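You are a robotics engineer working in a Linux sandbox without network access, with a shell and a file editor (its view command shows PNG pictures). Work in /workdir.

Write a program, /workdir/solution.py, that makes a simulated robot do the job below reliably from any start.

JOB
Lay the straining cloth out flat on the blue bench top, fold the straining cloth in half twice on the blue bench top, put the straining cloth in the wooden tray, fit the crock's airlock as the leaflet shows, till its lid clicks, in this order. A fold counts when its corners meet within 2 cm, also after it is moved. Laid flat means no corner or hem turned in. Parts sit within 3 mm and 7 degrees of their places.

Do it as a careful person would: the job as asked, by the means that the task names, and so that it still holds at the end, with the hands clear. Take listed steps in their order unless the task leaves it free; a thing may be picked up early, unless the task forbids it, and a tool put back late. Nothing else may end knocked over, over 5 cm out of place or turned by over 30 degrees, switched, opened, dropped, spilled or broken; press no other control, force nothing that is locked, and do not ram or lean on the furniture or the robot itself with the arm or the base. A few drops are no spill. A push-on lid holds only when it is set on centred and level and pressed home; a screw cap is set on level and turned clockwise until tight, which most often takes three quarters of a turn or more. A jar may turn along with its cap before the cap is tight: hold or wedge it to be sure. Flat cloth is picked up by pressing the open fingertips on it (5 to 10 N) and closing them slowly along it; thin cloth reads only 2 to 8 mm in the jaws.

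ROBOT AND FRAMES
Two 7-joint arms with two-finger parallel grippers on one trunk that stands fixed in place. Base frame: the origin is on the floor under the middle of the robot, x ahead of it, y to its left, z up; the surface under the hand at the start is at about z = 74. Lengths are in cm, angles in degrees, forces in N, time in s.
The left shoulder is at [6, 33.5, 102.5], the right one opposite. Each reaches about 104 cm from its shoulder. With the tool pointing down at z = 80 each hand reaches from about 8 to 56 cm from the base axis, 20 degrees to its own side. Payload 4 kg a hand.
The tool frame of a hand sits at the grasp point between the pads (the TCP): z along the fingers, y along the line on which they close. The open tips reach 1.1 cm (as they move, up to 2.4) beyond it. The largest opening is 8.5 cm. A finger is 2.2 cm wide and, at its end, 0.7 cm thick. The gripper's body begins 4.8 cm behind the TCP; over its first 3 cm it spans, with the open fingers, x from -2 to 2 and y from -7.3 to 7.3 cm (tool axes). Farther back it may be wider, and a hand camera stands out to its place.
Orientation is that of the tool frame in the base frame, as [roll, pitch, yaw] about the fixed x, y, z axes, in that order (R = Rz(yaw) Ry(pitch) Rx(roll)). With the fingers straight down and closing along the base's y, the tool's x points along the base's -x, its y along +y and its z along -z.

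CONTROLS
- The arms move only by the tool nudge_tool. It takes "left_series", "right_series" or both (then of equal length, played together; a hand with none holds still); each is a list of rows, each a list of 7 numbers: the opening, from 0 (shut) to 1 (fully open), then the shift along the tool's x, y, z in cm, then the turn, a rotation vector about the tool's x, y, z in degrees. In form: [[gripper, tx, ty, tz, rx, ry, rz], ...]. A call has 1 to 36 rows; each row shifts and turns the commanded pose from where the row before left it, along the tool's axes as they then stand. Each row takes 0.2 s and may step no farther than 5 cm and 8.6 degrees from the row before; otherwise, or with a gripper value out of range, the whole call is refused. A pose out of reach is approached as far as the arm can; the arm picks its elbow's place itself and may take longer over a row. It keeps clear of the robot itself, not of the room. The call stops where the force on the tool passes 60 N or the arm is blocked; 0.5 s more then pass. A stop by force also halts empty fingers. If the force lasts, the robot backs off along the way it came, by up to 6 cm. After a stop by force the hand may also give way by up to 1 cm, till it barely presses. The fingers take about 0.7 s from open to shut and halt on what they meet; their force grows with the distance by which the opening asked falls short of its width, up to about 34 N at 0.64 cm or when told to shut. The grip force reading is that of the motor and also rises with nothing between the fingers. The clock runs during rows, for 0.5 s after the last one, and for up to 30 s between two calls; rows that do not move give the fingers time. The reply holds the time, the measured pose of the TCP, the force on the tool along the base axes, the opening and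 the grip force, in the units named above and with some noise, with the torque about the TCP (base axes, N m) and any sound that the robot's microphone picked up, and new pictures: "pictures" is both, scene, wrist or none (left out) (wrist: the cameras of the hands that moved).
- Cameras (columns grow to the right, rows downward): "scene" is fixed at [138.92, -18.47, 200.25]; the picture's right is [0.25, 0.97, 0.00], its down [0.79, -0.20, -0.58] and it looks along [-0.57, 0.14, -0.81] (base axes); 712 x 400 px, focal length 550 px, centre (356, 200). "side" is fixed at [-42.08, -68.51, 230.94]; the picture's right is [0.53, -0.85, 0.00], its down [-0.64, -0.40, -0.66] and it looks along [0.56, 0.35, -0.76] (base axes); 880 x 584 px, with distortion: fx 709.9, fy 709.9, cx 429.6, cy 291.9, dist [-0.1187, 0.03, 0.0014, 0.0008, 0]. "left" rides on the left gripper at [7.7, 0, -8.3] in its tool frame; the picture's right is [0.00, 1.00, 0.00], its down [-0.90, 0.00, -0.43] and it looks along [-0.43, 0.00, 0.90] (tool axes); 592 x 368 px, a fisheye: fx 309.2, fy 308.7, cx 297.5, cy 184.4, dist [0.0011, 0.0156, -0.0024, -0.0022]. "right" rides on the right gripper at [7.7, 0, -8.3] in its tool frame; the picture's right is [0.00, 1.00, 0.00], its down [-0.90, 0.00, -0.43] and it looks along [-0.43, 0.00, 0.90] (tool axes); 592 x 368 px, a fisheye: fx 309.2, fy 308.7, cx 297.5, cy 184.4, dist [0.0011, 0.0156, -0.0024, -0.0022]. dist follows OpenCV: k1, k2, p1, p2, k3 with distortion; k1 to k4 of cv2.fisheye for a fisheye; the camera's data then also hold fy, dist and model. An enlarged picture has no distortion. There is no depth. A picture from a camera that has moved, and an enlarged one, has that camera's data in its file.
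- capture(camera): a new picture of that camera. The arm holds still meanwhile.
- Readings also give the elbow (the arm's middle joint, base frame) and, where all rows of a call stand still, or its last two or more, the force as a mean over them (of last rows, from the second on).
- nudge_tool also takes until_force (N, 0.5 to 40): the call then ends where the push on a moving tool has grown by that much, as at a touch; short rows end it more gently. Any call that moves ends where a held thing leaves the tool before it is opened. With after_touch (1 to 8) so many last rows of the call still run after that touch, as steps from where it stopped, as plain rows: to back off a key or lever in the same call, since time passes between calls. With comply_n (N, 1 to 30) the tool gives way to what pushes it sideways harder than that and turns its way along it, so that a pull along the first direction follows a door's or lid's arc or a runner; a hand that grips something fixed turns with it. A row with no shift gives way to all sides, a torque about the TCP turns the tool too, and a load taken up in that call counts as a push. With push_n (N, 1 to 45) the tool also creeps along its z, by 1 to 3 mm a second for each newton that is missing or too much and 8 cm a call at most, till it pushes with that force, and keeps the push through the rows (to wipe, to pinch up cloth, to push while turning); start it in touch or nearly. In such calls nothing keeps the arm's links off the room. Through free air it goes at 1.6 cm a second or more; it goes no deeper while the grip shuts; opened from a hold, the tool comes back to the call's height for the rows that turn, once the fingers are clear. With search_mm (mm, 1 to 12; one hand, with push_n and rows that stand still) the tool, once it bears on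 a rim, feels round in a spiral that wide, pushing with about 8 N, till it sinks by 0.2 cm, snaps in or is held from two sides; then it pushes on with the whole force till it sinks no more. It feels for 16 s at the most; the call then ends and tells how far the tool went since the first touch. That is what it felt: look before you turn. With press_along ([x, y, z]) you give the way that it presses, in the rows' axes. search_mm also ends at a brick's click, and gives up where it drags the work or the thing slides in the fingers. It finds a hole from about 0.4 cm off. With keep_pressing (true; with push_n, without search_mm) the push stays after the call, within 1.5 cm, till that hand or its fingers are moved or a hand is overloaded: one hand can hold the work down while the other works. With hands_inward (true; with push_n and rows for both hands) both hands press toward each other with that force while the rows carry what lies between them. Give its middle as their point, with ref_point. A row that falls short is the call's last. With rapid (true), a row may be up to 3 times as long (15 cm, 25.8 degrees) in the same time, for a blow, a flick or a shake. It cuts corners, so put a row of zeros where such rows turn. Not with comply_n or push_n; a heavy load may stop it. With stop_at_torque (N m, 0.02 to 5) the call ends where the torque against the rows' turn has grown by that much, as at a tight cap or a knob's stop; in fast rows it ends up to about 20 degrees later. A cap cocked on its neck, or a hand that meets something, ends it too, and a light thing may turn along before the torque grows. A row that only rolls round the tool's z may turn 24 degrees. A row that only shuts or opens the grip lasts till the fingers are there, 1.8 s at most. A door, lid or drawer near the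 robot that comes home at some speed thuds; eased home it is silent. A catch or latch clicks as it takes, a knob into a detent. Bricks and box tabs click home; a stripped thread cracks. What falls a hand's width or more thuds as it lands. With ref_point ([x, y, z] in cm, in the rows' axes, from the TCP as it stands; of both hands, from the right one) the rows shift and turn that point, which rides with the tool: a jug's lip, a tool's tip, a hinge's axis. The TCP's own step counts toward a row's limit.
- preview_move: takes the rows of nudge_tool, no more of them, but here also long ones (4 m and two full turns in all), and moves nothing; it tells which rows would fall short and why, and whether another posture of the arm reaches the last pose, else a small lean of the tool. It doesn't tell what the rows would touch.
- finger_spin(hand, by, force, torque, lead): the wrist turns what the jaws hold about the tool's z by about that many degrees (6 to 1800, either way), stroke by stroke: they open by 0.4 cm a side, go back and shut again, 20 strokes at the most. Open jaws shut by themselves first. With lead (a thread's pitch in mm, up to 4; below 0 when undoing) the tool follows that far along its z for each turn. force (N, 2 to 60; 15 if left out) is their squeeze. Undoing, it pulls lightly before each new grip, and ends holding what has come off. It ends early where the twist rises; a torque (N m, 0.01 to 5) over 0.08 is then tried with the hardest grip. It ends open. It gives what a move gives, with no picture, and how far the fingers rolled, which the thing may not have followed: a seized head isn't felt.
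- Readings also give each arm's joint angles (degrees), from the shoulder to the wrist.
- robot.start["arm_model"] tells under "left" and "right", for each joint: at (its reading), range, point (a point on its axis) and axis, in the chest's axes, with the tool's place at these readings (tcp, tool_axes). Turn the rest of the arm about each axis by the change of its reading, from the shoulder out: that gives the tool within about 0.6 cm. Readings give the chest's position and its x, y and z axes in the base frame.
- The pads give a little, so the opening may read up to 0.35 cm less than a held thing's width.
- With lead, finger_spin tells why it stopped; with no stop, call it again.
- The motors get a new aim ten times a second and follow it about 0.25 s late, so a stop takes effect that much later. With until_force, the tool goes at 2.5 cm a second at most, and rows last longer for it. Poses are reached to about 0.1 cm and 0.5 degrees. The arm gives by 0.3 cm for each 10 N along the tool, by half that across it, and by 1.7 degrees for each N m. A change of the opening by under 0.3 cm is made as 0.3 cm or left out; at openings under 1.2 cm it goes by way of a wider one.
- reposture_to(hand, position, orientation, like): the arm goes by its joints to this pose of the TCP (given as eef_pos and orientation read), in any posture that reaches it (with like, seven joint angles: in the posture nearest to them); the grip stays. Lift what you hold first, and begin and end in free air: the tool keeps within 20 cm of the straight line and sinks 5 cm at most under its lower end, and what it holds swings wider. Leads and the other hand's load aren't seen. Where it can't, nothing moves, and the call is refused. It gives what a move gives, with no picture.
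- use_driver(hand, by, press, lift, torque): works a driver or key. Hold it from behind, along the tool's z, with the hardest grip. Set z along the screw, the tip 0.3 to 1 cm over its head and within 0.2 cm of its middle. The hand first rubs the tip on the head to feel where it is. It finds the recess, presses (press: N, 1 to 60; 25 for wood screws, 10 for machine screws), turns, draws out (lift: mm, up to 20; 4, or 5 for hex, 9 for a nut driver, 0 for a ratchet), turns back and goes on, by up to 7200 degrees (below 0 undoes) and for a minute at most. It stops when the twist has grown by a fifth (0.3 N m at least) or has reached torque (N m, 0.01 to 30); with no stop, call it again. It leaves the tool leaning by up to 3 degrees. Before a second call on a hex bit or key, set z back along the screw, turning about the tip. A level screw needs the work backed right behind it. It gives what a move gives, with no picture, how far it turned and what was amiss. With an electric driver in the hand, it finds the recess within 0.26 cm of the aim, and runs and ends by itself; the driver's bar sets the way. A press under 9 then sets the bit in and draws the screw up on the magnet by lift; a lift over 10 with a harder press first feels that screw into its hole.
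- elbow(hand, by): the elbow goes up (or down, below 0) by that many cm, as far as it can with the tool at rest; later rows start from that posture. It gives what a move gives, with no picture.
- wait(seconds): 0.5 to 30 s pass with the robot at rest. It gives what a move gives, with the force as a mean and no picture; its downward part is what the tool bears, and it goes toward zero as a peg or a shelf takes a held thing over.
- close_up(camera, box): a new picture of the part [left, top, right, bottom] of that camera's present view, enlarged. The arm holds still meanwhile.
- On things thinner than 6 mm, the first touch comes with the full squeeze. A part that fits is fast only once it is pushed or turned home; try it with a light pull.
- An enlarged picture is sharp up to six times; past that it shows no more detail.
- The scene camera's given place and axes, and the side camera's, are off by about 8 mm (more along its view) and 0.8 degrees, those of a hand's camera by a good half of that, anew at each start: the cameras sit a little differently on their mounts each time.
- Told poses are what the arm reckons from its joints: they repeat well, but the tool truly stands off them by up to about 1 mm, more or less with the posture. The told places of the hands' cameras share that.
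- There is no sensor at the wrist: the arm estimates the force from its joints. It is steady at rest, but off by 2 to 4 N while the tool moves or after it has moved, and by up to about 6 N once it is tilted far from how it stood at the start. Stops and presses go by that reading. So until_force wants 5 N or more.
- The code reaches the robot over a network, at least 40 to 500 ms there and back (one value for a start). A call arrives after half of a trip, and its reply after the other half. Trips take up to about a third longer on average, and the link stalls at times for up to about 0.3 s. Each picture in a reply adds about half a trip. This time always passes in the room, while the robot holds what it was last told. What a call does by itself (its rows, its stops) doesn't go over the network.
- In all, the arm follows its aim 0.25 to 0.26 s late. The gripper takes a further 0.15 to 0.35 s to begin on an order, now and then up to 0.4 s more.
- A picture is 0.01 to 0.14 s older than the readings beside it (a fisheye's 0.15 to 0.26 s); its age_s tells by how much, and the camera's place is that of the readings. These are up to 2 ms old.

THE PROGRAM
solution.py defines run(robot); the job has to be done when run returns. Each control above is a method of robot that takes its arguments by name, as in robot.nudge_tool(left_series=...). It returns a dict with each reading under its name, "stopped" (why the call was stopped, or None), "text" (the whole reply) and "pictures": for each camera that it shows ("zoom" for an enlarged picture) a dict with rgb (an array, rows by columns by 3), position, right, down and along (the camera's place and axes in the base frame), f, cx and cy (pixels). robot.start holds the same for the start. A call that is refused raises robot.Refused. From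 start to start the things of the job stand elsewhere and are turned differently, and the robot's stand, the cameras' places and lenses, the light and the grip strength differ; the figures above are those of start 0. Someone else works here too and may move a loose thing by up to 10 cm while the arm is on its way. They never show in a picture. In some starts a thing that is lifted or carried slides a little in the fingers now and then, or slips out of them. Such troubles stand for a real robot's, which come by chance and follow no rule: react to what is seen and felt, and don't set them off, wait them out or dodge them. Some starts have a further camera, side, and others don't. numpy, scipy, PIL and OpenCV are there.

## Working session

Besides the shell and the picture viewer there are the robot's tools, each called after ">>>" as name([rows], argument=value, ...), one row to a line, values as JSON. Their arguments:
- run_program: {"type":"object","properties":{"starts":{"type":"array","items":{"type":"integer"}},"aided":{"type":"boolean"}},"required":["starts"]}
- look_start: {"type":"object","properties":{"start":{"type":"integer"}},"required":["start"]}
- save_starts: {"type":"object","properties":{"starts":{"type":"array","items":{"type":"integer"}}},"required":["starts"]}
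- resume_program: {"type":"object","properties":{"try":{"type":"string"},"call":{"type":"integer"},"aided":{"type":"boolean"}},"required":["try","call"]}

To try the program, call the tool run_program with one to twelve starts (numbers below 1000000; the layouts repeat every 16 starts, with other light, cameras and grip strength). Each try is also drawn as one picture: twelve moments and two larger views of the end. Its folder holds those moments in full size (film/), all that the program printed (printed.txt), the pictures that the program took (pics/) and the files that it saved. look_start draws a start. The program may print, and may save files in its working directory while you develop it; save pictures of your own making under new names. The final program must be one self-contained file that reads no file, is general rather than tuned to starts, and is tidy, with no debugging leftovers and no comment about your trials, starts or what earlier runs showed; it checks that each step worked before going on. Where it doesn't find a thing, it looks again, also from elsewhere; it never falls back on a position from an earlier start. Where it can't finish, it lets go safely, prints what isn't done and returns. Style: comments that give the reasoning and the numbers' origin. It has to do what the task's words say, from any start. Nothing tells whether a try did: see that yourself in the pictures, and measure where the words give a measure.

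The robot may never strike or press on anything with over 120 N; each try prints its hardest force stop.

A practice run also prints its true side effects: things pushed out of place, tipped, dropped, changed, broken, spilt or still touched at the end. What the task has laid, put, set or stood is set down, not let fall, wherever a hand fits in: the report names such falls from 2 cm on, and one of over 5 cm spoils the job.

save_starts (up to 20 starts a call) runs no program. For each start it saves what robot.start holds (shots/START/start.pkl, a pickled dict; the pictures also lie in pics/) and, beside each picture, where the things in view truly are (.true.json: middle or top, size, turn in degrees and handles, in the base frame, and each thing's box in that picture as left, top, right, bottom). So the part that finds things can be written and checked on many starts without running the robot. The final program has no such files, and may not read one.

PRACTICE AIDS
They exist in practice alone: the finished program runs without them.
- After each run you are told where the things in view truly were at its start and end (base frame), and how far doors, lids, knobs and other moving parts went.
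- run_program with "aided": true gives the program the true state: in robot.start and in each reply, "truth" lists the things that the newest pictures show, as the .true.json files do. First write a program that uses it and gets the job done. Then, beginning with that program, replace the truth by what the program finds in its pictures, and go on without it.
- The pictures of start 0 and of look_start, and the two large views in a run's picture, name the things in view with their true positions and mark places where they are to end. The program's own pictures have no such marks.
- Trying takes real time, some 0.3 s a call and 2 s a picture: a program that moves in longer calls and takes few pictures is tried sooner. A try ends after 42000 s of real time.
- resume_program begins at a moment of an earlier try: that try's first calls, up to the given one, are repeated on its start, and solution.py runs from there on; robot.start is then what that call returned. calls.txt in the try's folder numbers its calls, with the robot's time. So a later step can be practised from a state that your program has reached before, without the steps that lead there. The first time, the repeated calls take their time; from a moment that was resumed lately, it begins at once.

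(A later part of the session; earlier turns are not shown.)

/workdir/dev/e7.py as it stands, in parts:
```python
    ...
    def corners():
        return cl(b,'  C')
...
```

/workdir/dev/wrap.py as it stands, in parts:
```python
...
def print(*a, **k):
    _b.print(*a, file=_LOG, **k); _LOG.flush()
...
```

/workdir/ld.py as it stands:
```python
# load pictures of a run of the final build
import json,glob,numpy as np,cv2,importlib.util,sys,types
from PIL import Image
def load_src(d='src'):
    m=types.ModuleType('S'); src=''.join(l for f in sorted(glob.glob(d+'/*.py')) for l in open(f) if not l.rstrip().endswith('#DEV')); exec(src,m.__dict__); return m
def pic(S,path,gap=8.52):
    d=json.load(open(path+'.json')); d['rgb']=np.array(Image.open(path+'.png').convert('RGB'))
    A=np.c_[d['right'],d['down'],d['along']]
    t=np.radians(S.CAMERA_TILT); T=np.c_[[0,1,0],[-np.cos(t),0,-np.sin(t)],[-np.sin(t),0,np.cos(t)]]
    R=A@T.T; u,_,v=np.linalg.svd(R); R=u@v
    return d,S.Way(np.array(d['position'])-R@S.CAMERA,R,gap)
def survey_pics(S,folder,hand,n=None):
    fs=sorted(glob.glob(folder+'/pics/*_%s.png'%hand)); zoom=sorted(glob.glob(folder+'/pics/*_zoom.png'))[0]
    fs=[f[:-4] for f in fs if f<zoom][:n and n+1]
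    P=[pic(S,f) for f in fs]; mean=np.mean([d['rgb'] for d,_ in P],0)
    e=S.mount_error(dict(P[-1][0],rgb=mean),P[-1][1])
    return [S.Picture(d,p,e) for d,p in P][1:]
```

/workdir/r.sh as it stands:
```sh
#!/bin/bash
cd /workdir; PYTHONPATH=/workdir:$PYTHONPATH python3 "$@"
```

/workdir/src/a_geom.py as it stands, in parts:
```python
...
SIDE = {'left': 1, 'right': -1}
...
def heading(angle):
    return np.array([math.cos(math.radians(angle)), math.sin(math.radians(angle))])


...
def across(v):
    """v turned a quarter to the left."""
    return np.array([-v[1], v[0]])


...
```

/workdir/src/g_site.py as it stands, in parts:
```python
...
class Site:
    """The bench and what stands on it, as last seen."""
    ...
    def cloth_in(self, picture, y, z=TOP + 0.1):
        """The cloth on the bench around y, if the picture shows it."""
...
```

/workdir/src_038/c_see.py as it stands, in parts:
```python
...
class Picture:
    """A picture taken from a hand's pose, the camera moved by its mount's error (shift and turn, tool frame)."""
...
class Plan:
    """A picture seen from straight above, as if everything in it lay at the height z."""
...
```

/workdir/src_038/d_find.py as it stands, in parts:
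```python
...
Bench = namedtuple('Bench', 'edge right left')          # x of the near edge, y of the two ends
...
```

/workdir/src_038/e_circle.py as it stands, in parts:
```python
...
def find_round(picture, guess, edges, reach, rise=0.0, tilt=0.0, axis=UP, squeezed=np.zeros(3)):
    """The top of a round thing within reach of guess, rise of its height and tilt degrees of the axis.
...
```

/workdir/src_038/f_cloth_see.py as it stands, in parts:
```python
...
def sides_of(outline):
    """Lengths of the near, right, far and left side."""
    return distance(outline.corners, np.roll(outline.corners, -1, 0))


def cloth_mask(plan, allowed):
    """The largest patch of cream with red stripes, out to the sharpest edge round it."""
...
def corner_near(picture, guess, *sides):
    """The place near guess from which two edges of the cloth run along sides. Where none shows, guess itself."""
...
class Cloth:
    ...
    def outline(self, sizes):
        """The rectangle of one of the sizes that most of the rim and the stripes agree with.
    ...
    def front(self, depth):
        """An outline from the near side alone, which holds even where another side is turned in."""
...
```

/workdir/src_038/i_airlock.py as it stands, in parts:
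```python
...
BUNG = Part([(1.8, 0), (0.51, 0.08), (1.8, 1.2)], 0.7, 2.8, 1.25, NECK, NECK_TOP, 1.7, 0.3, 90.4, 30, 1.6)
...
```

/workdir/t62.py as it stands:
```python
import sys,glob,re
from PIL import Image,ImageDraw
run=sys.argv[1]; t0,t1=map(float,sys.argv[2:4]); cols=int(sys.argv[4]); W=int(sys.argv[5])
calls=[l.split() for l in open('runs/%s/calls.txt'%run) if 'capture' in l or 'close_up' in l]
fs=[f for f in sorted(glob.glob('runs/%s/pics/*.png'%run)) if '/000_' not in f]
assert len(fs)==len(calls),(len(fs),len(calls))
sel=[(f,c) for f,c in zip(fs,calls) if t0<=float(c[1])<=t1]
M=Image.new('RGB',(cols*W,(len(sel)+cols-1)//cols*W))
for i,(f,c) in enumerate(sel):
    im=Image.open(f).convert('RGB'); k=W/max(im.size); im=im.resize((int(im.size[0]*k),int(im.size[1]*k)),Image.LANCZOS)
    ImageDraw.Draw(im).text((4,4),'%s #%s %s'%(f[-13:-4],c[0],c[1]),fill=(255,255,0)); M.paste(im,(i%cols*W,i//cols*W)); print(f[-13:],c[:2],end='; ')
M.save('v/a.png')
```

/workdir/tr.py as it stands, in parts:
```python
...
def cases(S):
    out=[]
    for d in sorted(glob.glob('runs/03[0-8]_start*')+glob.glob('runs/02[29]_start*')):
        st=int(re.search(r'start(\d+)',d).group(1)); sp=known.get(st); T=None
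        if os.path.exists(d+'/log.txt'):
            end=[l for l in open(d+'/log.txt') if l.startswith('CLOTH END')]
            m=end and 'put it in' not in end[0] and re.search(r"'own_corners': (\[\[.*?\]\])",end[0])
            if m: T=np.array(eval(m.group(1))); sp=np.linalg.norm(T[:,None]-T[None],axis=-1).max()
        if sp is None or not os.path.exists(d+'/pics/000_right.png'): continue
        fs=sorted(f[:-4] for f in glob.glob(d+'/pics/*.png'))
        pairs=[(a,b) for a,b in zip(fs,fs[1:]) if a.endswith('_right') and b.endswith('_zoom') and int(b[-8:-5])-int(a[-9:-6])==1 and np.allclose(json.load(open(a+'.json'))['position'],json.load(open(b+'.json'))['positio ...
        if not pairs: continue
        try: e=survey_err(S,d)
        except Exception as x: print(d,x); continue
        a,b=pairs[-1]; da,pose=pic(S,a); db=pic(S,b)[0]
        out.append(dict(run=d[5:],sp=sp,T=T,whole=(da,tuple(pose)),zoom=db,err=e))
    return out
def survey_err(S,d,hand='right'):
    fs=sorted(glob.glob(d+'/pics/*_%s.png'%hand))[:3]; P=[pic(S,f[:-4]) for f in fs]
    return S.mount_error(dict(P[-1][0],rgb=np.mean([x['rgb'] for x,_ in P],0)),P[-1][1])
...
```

View /workdir/v/a.png

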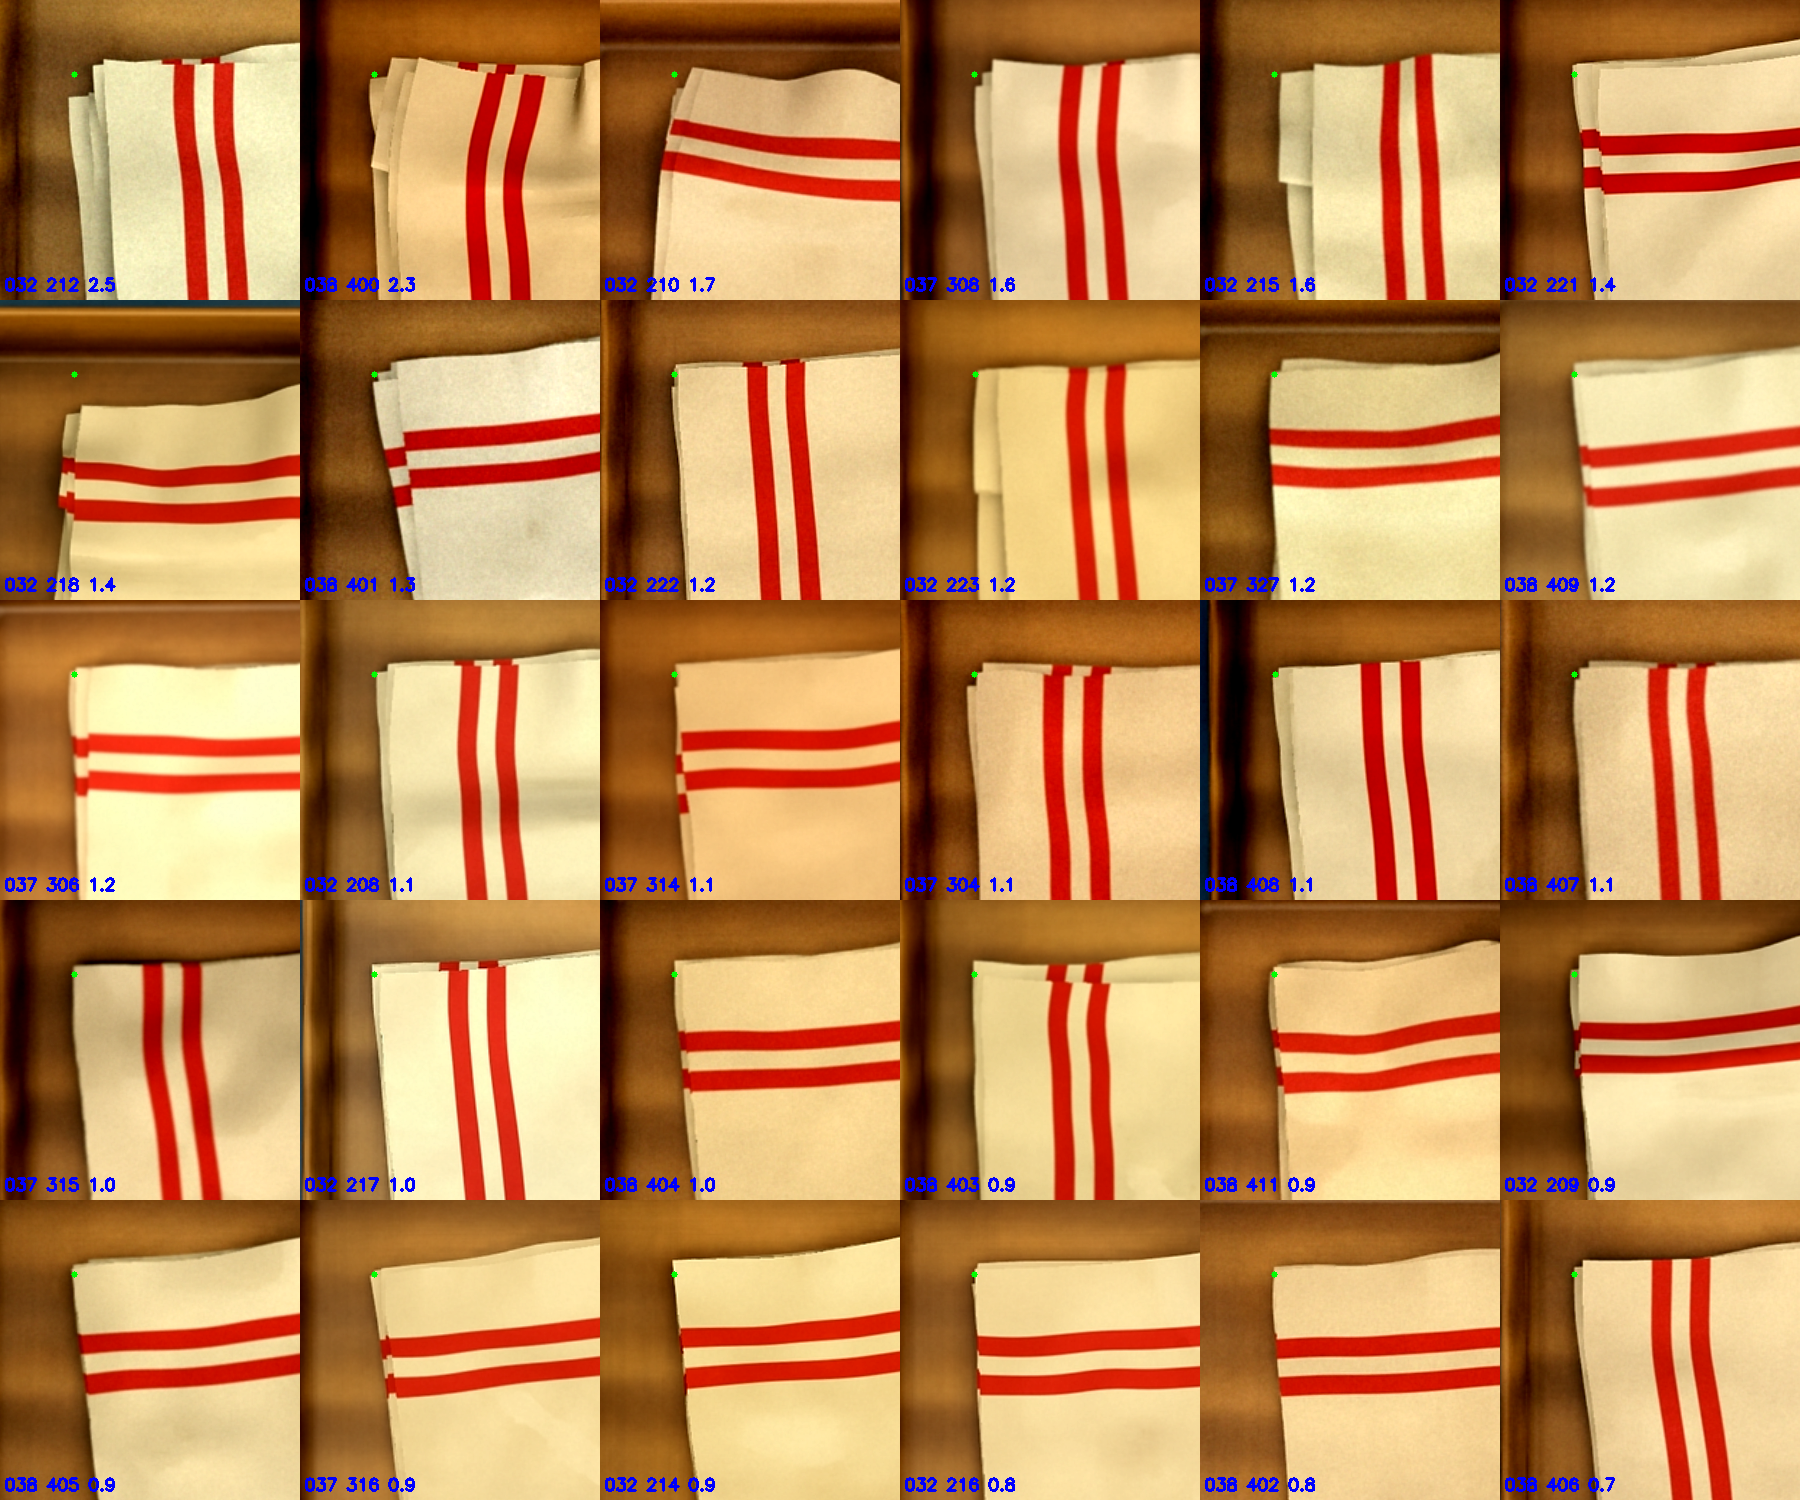

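```bash
cd /workdir; cat > t64.py <<'E'
import re,glob,numpy as np,sys
np.set_printoptions(precision=1,suppress=True,linewidth=220,sign='+')
A={}
for f in sorted(glob.glob('runs/037_*/log.txt')+glob.glob('runs/031_*/log.txt')+glob.glob('runs/029_*/log.txt')):
    L=open(f).read().split('\n')
    ms=[i for i,l in enumerate(L) if l.startswith('MISSES') and len(l.split(']')[0].split('[')[1].split()) in (2,3)]
    if not ms: continue
    i0=max(j for j in range(ms[-1]) if L[j].startswith('SEEN'))
    S=[j for j in range(i0,len(L)) if L[j].startswith('SEEN') and 'TRUE' in L[j+1]]
    tray=[j for j in S if 'see_cloth_in_tray' in L[j-1]]
    if not tray: continue
    T=lambda j:np.array(eval(re.search(r'TRUE (\[\[.*?\]\])',L[j+1]).group(1)))
    o=np.argsort(T(tray[-1])[:,2]); T0=T(S[0]); low,top=np.argsort(T0[:,2])[:2],np.argsort(T0[:,2])[2:]
    D=2*float(re.search(r'size \[\s*(\S+)',L[S[0]]).group(1))
    row=[]
    for j in S:
        if j>tray[-1]: break
        d=T(j)[top].mean(0)-T(j)[low].mean(0)
        row.append((d[0],-d[1]) if j==S[0] else (d[1],-d[0]) if j in tray else (d[1],d[0]))   # along fold direction, toward the bend side
    row=np.array(row); print(f[5:17],'D%.0f'%D,'along',row[:,0],'inward',row[:,1],'z order end',o,'low',low)
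    if len(row)==5: A.setdefault((f[5:8],round(D)),[]).append(row)
for k,v in A.items(): print(k,len(v),np.mean(v,0).T,np.std(v,0).T)
E
python3 t64.py
```

```text
029_start53/ D34 along [+0.2 +0.2 +0.1 +0.1] inward [+3.2 +3.  +3.  +3.4] z order end [+0 +2 +3 +1] low [+1 +2]
029_start57/ D34 along [+0.2 +0.3 +0.2 +0. ] inward [-0.5 -0.7 -0.8 -1.1] z order end [+3 +0 +1 +2] low [+2 +1]
029_start58/ D39 along [+0.1 +0.6 +0.6 +0.9] inward [-0.1 -0.2 -0.2 -0.6] z order end [+1 +3 +2 +0] low [+0 +2]
029_start59/ D39 along [+0.7 +0.6 +0.6 +1.1] inward [-0.2 -0.5 -0.4 -0.2] z order end [+1 +0 +3 +2] low [+2 +3]
029_start66/ D34 along [+0.3 +0.3 +0.2 +0.1] inward [-0.4 -0.7 -0.7 -1. ] z order end [+0 +3 +2 +1] low [+1 +2]
029_start67/ D34 along [+0.4 +0.3 +0.4 +0.4] inward [-0.4 -0.5 -0.7 -0.9] z order end [+3 +0 +1 +2] low [+2 +1]
029_start71/ D39 along [+0.1 +0.2 +0.3 +0.7] inward [-0.7 -0.8 -0.8 -0.8] z order end [+3 +2 +1 +0] low [+0 +1]
037_start304 D39 along [+0.2 -0.5 -0.3 +0.3 +0.2] inward [+0.6 +0.4 +0.1 +0.4 +0.4] z order end [+3 +2 +1 +0] low [+0 +1]
037_start306 D34 along [+0.3 +0.2 +0.2 +0.6 +0.6] inward [+0.2 +0.1 -0.3 -0.1 -0.1] z order end [+3 +0 +1 +2] low [+2 +1]
037_start307 D34 along [-0.5 -0.7 -0.6 -0.2 -0.2] inward [+0.2 +0.  -0.2 -0.  -0. ] z order end [+3 +0 +1 +2] low [+2 +1]
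037_start308 D39 along [+0.4 +0.5 +0.6 +0.9 +0.9] inward [+1.2 +0.7 +0.4 +0.6 +0.5] z order end [+3 +2 +1 +0] low [+0 +1]
037_start314 D34 along [+0.  +0.1 +0.1 +0.3 +0.1] inward [+0.5 +0.5 +0.2 -0.  +0.1] z order end [+3 +0 +1 +2] low [+2 +0]
037_start315 D39 along [-0.6 -0.6 -0.6 -0.2 -0.4] inward [-0.2 -0.4 -0.6 -0.1 -0.2] z order end [+1 +0 +3 +2] low [+2 +3]
037_start316 D34 along [+0.2 +0.3 +0.2 +0.5 +0.6] inward [+0.2 +0.  -0.1 -0.  -0.1] z order end [+3 +0 +1 +2] low [+2 +1]
037_start317 D34 along [+0.  -0.1 -0.2 +0.1 +0.1] inward [+0.5 +0.3 +0.1 +0.2 +0.1] z order end [+3 +0 +1 +2] low [+2 +1]
037_start322 D34 along [-0.2 -0.1 -0.2 +0.1 +0. ] inward [+0.1 +0.  -0.2 -0.1 -0.1] z order end [+3 +0 +1 +2] low [+2 +1]
037_start327 D34 along [+0.  -0.1 -0.1 -0.1 -0.1] inward [+0.1 -0.1 -0.3 -0.2 -0.1] z order end [+3 +0 +1 +2] low [+2 +1]
('037', 39) 3 [[-0.  -0.2 -0.1 +0.4 +0.2]
 [+0.5 +0.3 -0.1 +0.3 +0.2]] [[+0.4 +0.5 +0.5 +0.4 +0.5]
 [+0.5 +0.5 +0.4 +0.3 +0.3]]
('037', 34) 7 [[-0.  -0.  -0.1 +0.2 +0.1]
 [+0.3 +0.1 -0.1 -0.1 -0. ]] [[+0.3 +0.3 +0.3 +0.3 +0.3]
 [+0.2 +0.2 +0.2 +0.1 +0.1]]
```

```bash
cd /workdir; cat > t65.py <<'E'
# pictures after fold 2 (first overhead zoom after the last single left capture that is followed by a zoom before the tray views)
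from ld import *
import sys
S=load_src(); T=[]
for d in sorted(glob.glob('runs/038_*')+glob.glob('runs/037_*')):
    fs=sorted(f[:-4] for f in glob.glob(d+'/pics/*.png'))
    idx=[i for i in range(8,len(fs)-3) if fs[i].endswith('left') and fs[i+1].endswith('zoom') and fs[i-1].endswith('zoom') and fs[i+2].endswith('zoom') and json.load(open(fs[i]+'.json'))['position'][2]<105]
    if not idx: continue
    for k in (1,2):
        z,pose=pic(S,fs[idx[-1]+k]); p=S.Picture(z,pose._replace(gap=8.5))
        plan=S.Plan(p,p.position[:2]+(2,12),27,74.6); x,y=np.moveaxis(plan.points,-1,0)
        m=S.cloth_mask(plan,x>p.position[0]-19); c=plan.points[m].mean(0)
        im=S.Plan(p,c,12.5,74.6,9).rgb[::-1,::-1]; im=np.ascontiguousarray(np.clip((im.astype(float)-60)*255/(np.percentile(im,99)-60),0,255).astype(np.uint8))
        cv2.putText(im,d[5:].replace('_start',' '),(4,220),0,0.5,(255,255,0),1); T.append(im)
while len(T)%8: T.append(T[0]*0)
Image.fromarray(np.vstack([np.hstack(T[i:i+8]) for i in range(0,len(T),8)])).save('v/a.png')
E
./r.sh t65.py
```

```text
(no output)
```

View /workdir/v/a.png

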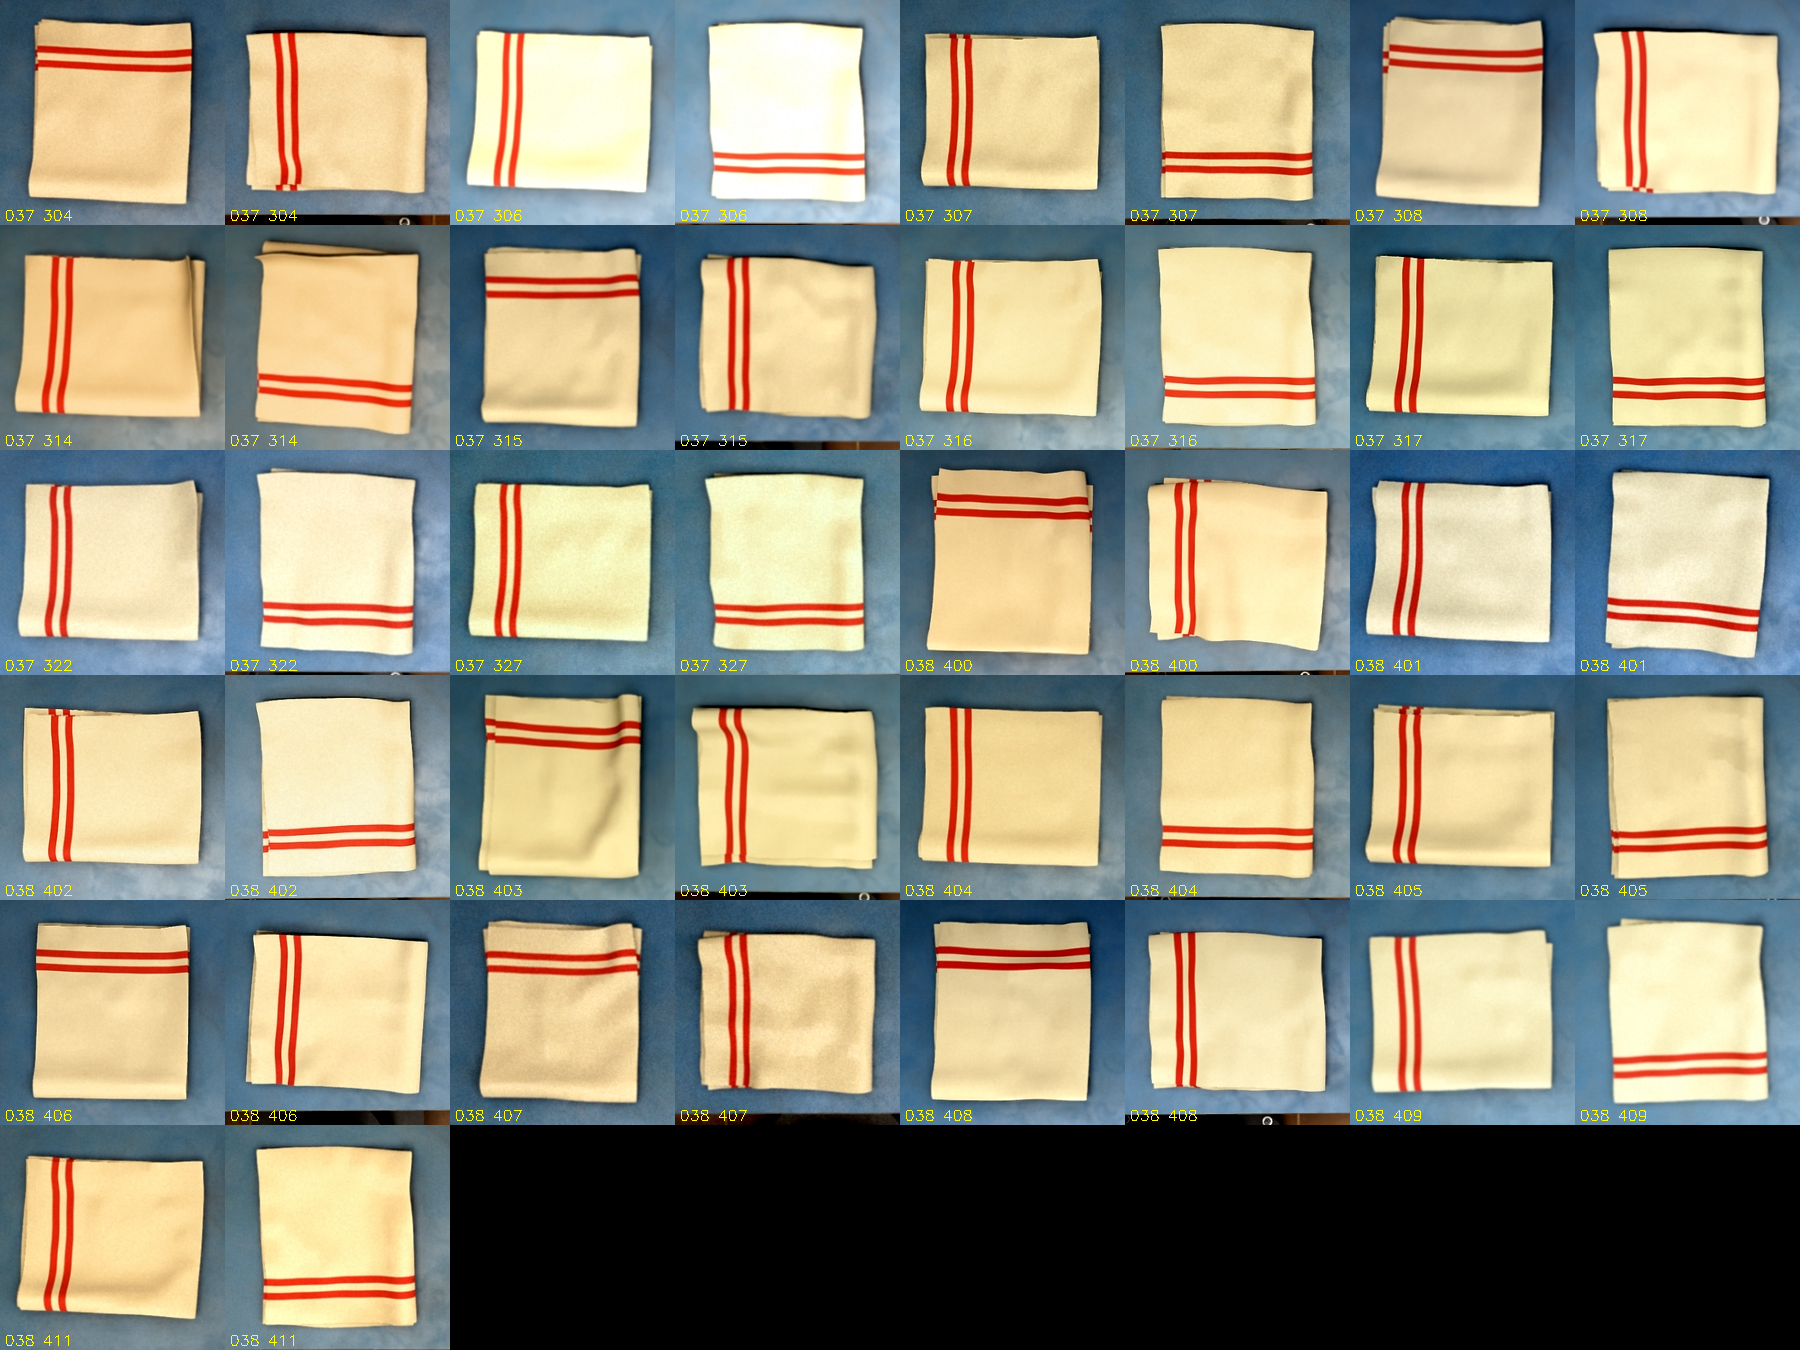

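```bash
cd /workdir; python3 t62.py 038_start400 250 326 5 360; cp v/a.png v/b.png; echo; awk '{print}' runs/038_start402/calls.txt | grep -E "close_up|capture" | awk '{printf "%s:%s ", $1,$2}' | tail -c 700; echo; grep -E "close_up|capture" runs/038_start405/calls.txt | awk '{printf "%s:%s ", $1,$2}' | tail -c 600; python3 t62.py 038_start402 590 730 8 220 > /dev/null; python3 - <<'E'
from PIL import Image
a,b=Image.open('/workdir/v/a.png'),Image.open('/workdir/v/b.png'); M=Image.new('RGB',(max(a.size[0],b.size[0]),a.size[1]+b.size[1])); M.paste(b,(0,0)); M.paste(a,(0,b.size[1])); M.save('/workdir/v/a.png')
E
```

```text
/132_zoom.png ['102', '257.4']; /139_zoom.png ['108', '273.4']; /159_left.png ['126', '309.4']; 160_right.png ['127', '309.7']; /167_zoom.png ['133', '325.3']; 
31:78.4 37:95.3 61:151.8 67:167.8 83:200.6 84:201.2 90:219.2 96:241.2 102:258.2 119:296.0 126:317.7 132:337.5 138:354.2 140:358.5 147:376.1 170:435.1 171:435.7 180:454.2 181:454.9 183:456.9 190:473.9 194:482.1 196:484.8 199:489.8 205:500.4 206:501.0 211:511.1 214:515.6 220:526.8 221:527.4 230:543.5 238:557.7 241:562.3 243:565.1 252:586.5 253:587.1 258:595.7 259:596.4 261:599.9 263:603.3 265:608.3 266:609.1 268:613.1 270:616.5 275:629.3 277:632.0 280:637.0 282:640.0 291:661.3 292:662.1 294:665.8 296:668.3 298:673.4 299:674.1 301:677.6 303:680.3 308:693.7 310:696.3 313:702.5 315:705.3 324:726.9 325:727.5 334:747.2 338:755.3 344:766.4 345:767.0 350:777.4 353:782.0 359:793.7 360:794.4 369:809.7 
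5:17.2 6:17.8 8:21.8 9:22.3 11:26.9 13:31.0 20:48.8 22:52.9 35:89.7 41:106.8 64:164.2 70:179.3 91:234.8 97:251.4 116:288.0 117:288.5 123:306.5 129:327.9 136:346.4 153:381.4 160:401.9 166:421.5 172:437.4 174:441.7 181:460.1 201:512.7 202:513.4 209:530.3 210:531.0 212:533.1 219:549.9 223:555.8 225:559.2 228:565.2 236:579.5 238:582.3 241:586.9 247:597.3 248:598.0 253:607.8 256:613.6 262:624.2 263:624.8 272:640.9 280:652.1 283:658.7 289:670.8 290:671.5 299:687.7 302:692.2 308:703.0 309:703.7 314:714.2 317:718.8 323:730.5 324:731.1 333:746.4 
```

View /workdir/v/a.png

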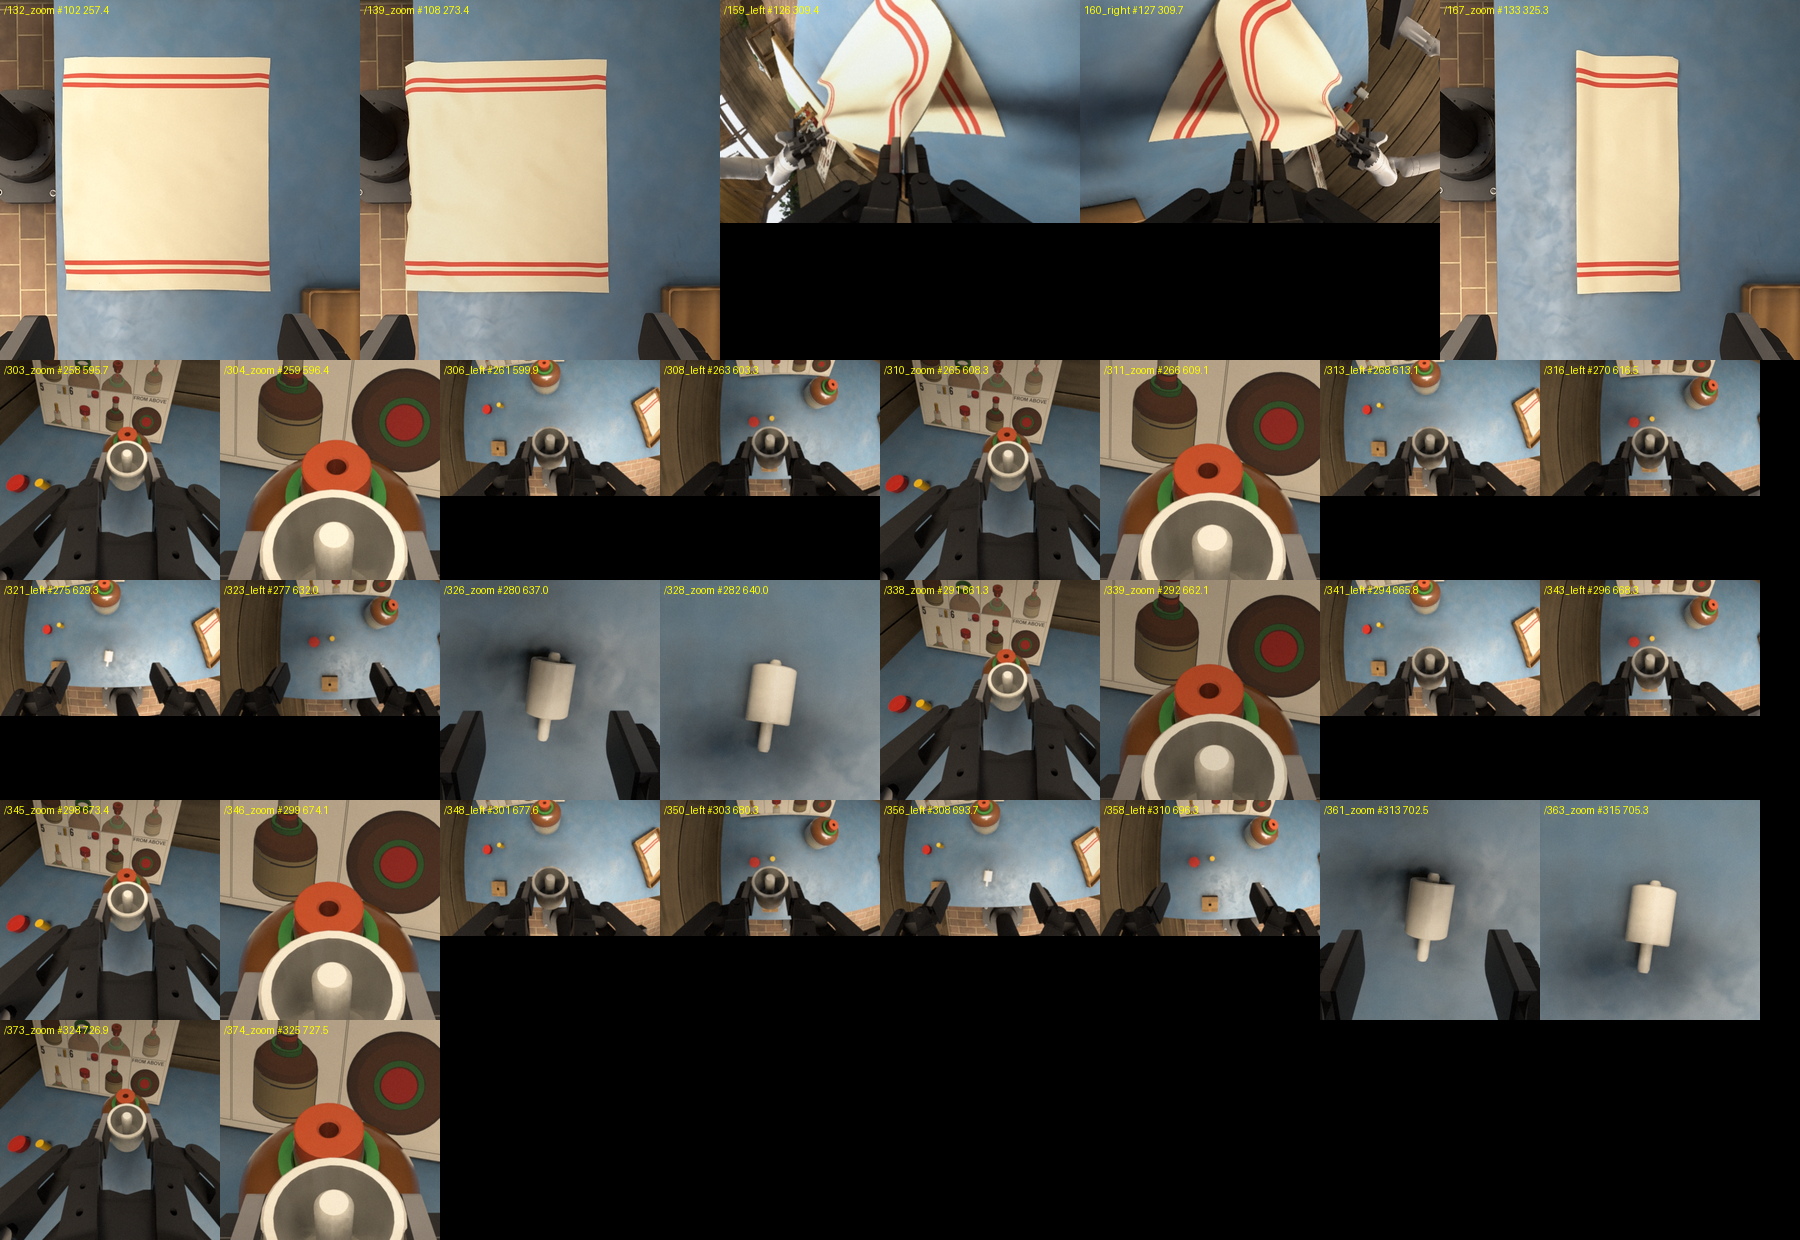

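```bash
cd /workdir; cat > t66.py <<'E'
from tr import *
S=load_src(); np.set_printoptions(precision=2,suppress=True,linewidth=200)
d='runs/038_start400'; e=survey_err(S,d); el=survey_err(S,d,'left')
site=S.Site.__new__(S.Site); site.bench=S.Bench(37.2,-72.7,52.9); site.things={}; site.tray=None
def over(n,size):
    z,pose=pic(S,'%s/pics/%03d_zoom'%(d,n)); p=S.Picture(z,pose,e); c=site.cloth_in(p,p.position[1]+12); o=c.outline([size]); o.corners[:2,1]=c.front(size[0]).corners[:2,1]
    print(n,'sides',S.sides_of(o),'gaps',o.gaps,o.corners.round(1).tolist()); return o
for a,l,r,b in ((139,159,160,167),(288,307,308,315)):
    o=over(a,(34.4,39)); f=over(b,(17.2,39)); fw=S.heading(o.angle)
    print('misses',S.sides_of(f)*(1,2,1,2)+(0,1,0,1)-np.tile(o.size[::-1],2))
    for h,n,k,er in (('left',l,3,el),('right',r,2,e)):
        z,pose=pic(S,'%s/pics/%03d_%s'%(d,n,h),0); print(h,S.corner_near(S.Picture(z,pose,er),o.corners[k]-(2.5,0),-fw,-S.SIDE[h]*S.across(fw)),o.corners[k]-(2.5,0))
o=over(329,(39,17.2)); fw=S.heading(o.angle); z,pose=pic(S,d+'/pics/345_left',0); print(S.corner_near(S.Picture(z,pose,el),o.corners[3]-(2.5,0),-fw,-S.across(fw)),o.corners[3]-(2.5,0)); over(353,(19.5,17.2))
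d='runs/038_start402'; el=survey_err(S,d,'left')
for n in (304,311,339,346,374):
    z,pose=pic(S,'%s/pics/%03d_zoom'%(d,n)); print(n,S.find_round(S.Picture(z,pose,el),np.array([74.3,15.7,90.4]),S.BUNG.edges,1.5), S.find_round(S.Picture(z,pose,el),np.array([74.3,15.7,90.4]),S.BUNG.edges[:2],1.5).support)
E
./r.sh t66.py; grep -h -A1 "locate<sight" runs/03[127]_*/log.txt | grep "ROUND guess.* 90.4 \]" | grep -o "\] 0\.[0-9]* None" | sort | uniq -c | awk '{printf "%s×%s ",$3,$1}'; python3 t62.py 038_start405 552 600 5 360
```

```text
139 sides [38.74 34.49 39.48 33.93] gaps [0.56 0.38 0.1  0.14] [[35.8, -8.3], [35.2, -47.0], [69.7, -47.7], [69.7, -8.2]]
167 sides [41.   17.09 39.62 16.99] gaps [0.04 0.13 0.05 0.45] [[51.1, -7.2], [50.9, -48.2], [68.0, -47.8], [68.1, -8.2]]
misses [2.   0.78 0.62 0.58]
left [67.4  -8.47] [67.2  -8.17]
right [ 67.59 -48.05] [ 67.19 -47.65]
288 sides [38.32 34.49 39.68 34.22] gaps [0.33 0.21 0.14 0.23] [[35.8, -8.6], [35.3, -46.9], [69.8, -47.5], [70.0, -7.8]]
315 sides [40.73 16.81 40.07 17.24] gaps [0.16 0.14 0.05 0.61] [[51.8, -6.6], [50.4, -47.3], [67.2, -47.8], [69.0, -7.8]]
misses [1.73 0.22 1.07 1.08]
left [68.02 -8.2 ] [67.52 -7.8 ]
right [ 67.46 -47.78] [ 67.26 -47.48]
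329 sides [17.22 39.47 16.95 39.27] gaps [0.31 0.06 0.1  0.07] [[35.5, -7.8], [34.9, -25.0], [74.4, -25.5], [74.8, -8.6]]
[72.95 -9.16] [72.25 -8.56]
353 sides [17.91 19.9  17.42 19.99] gaps [0.03 0.18 0.85 0.52] [[53.6, -7.7], [53.0, -25.6], [72.9, -26.1], [73.6, -8.7]]
304 Circle(centre=array([74.33, 15.7 , 90.4 ]), axis=array([0., 0., 1.]), support=np.float32(0.6604847)) 0.7451392
311 Circle(centre=array([74.38, 15.72, 90.4 ]), axis=array([0., 0., 1.]), support=np.float32(0.65704495)) 0.74292296
339 Circle(centre=array([74.34, 15.7 , 90.4 ]), axis=array([0., 0., 1.]), support=np.float32(0.6601518)) 0.7464525
346 Circle(centre=array([74.36, 15.71, 90.4 ]), axis=array([0., 0., 1.]), support=np.float32(0.6568868)) 0.74413425
374 Circle(centre=array([74.34, 15.7 , 90.4 ]), axis=array([0., 0., 1.]), support=np.float32(0.7134349)) 0.7914277
0.69×1 0.70×2 0.74×6 0.75×2 0.76×1 0.77×1 0.78×2 0.79×1 0.80×2 0.81×1 0.85×1 0.86×9 0.87×8 0.88×12 0.89×1 /267_left.png ['223', '555.8']; /269_left.png ['225', '559.2']; /273_zoom.png ['228', '565.2']; /281_left.png ['236', '579.5']; /283_left.png ['238', '582.3']; /286_zoom.png ['241', '586.9']; /293_zoom.png ['247', '597.3']; /294_zoom.png ['248', '598.0']; 
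```

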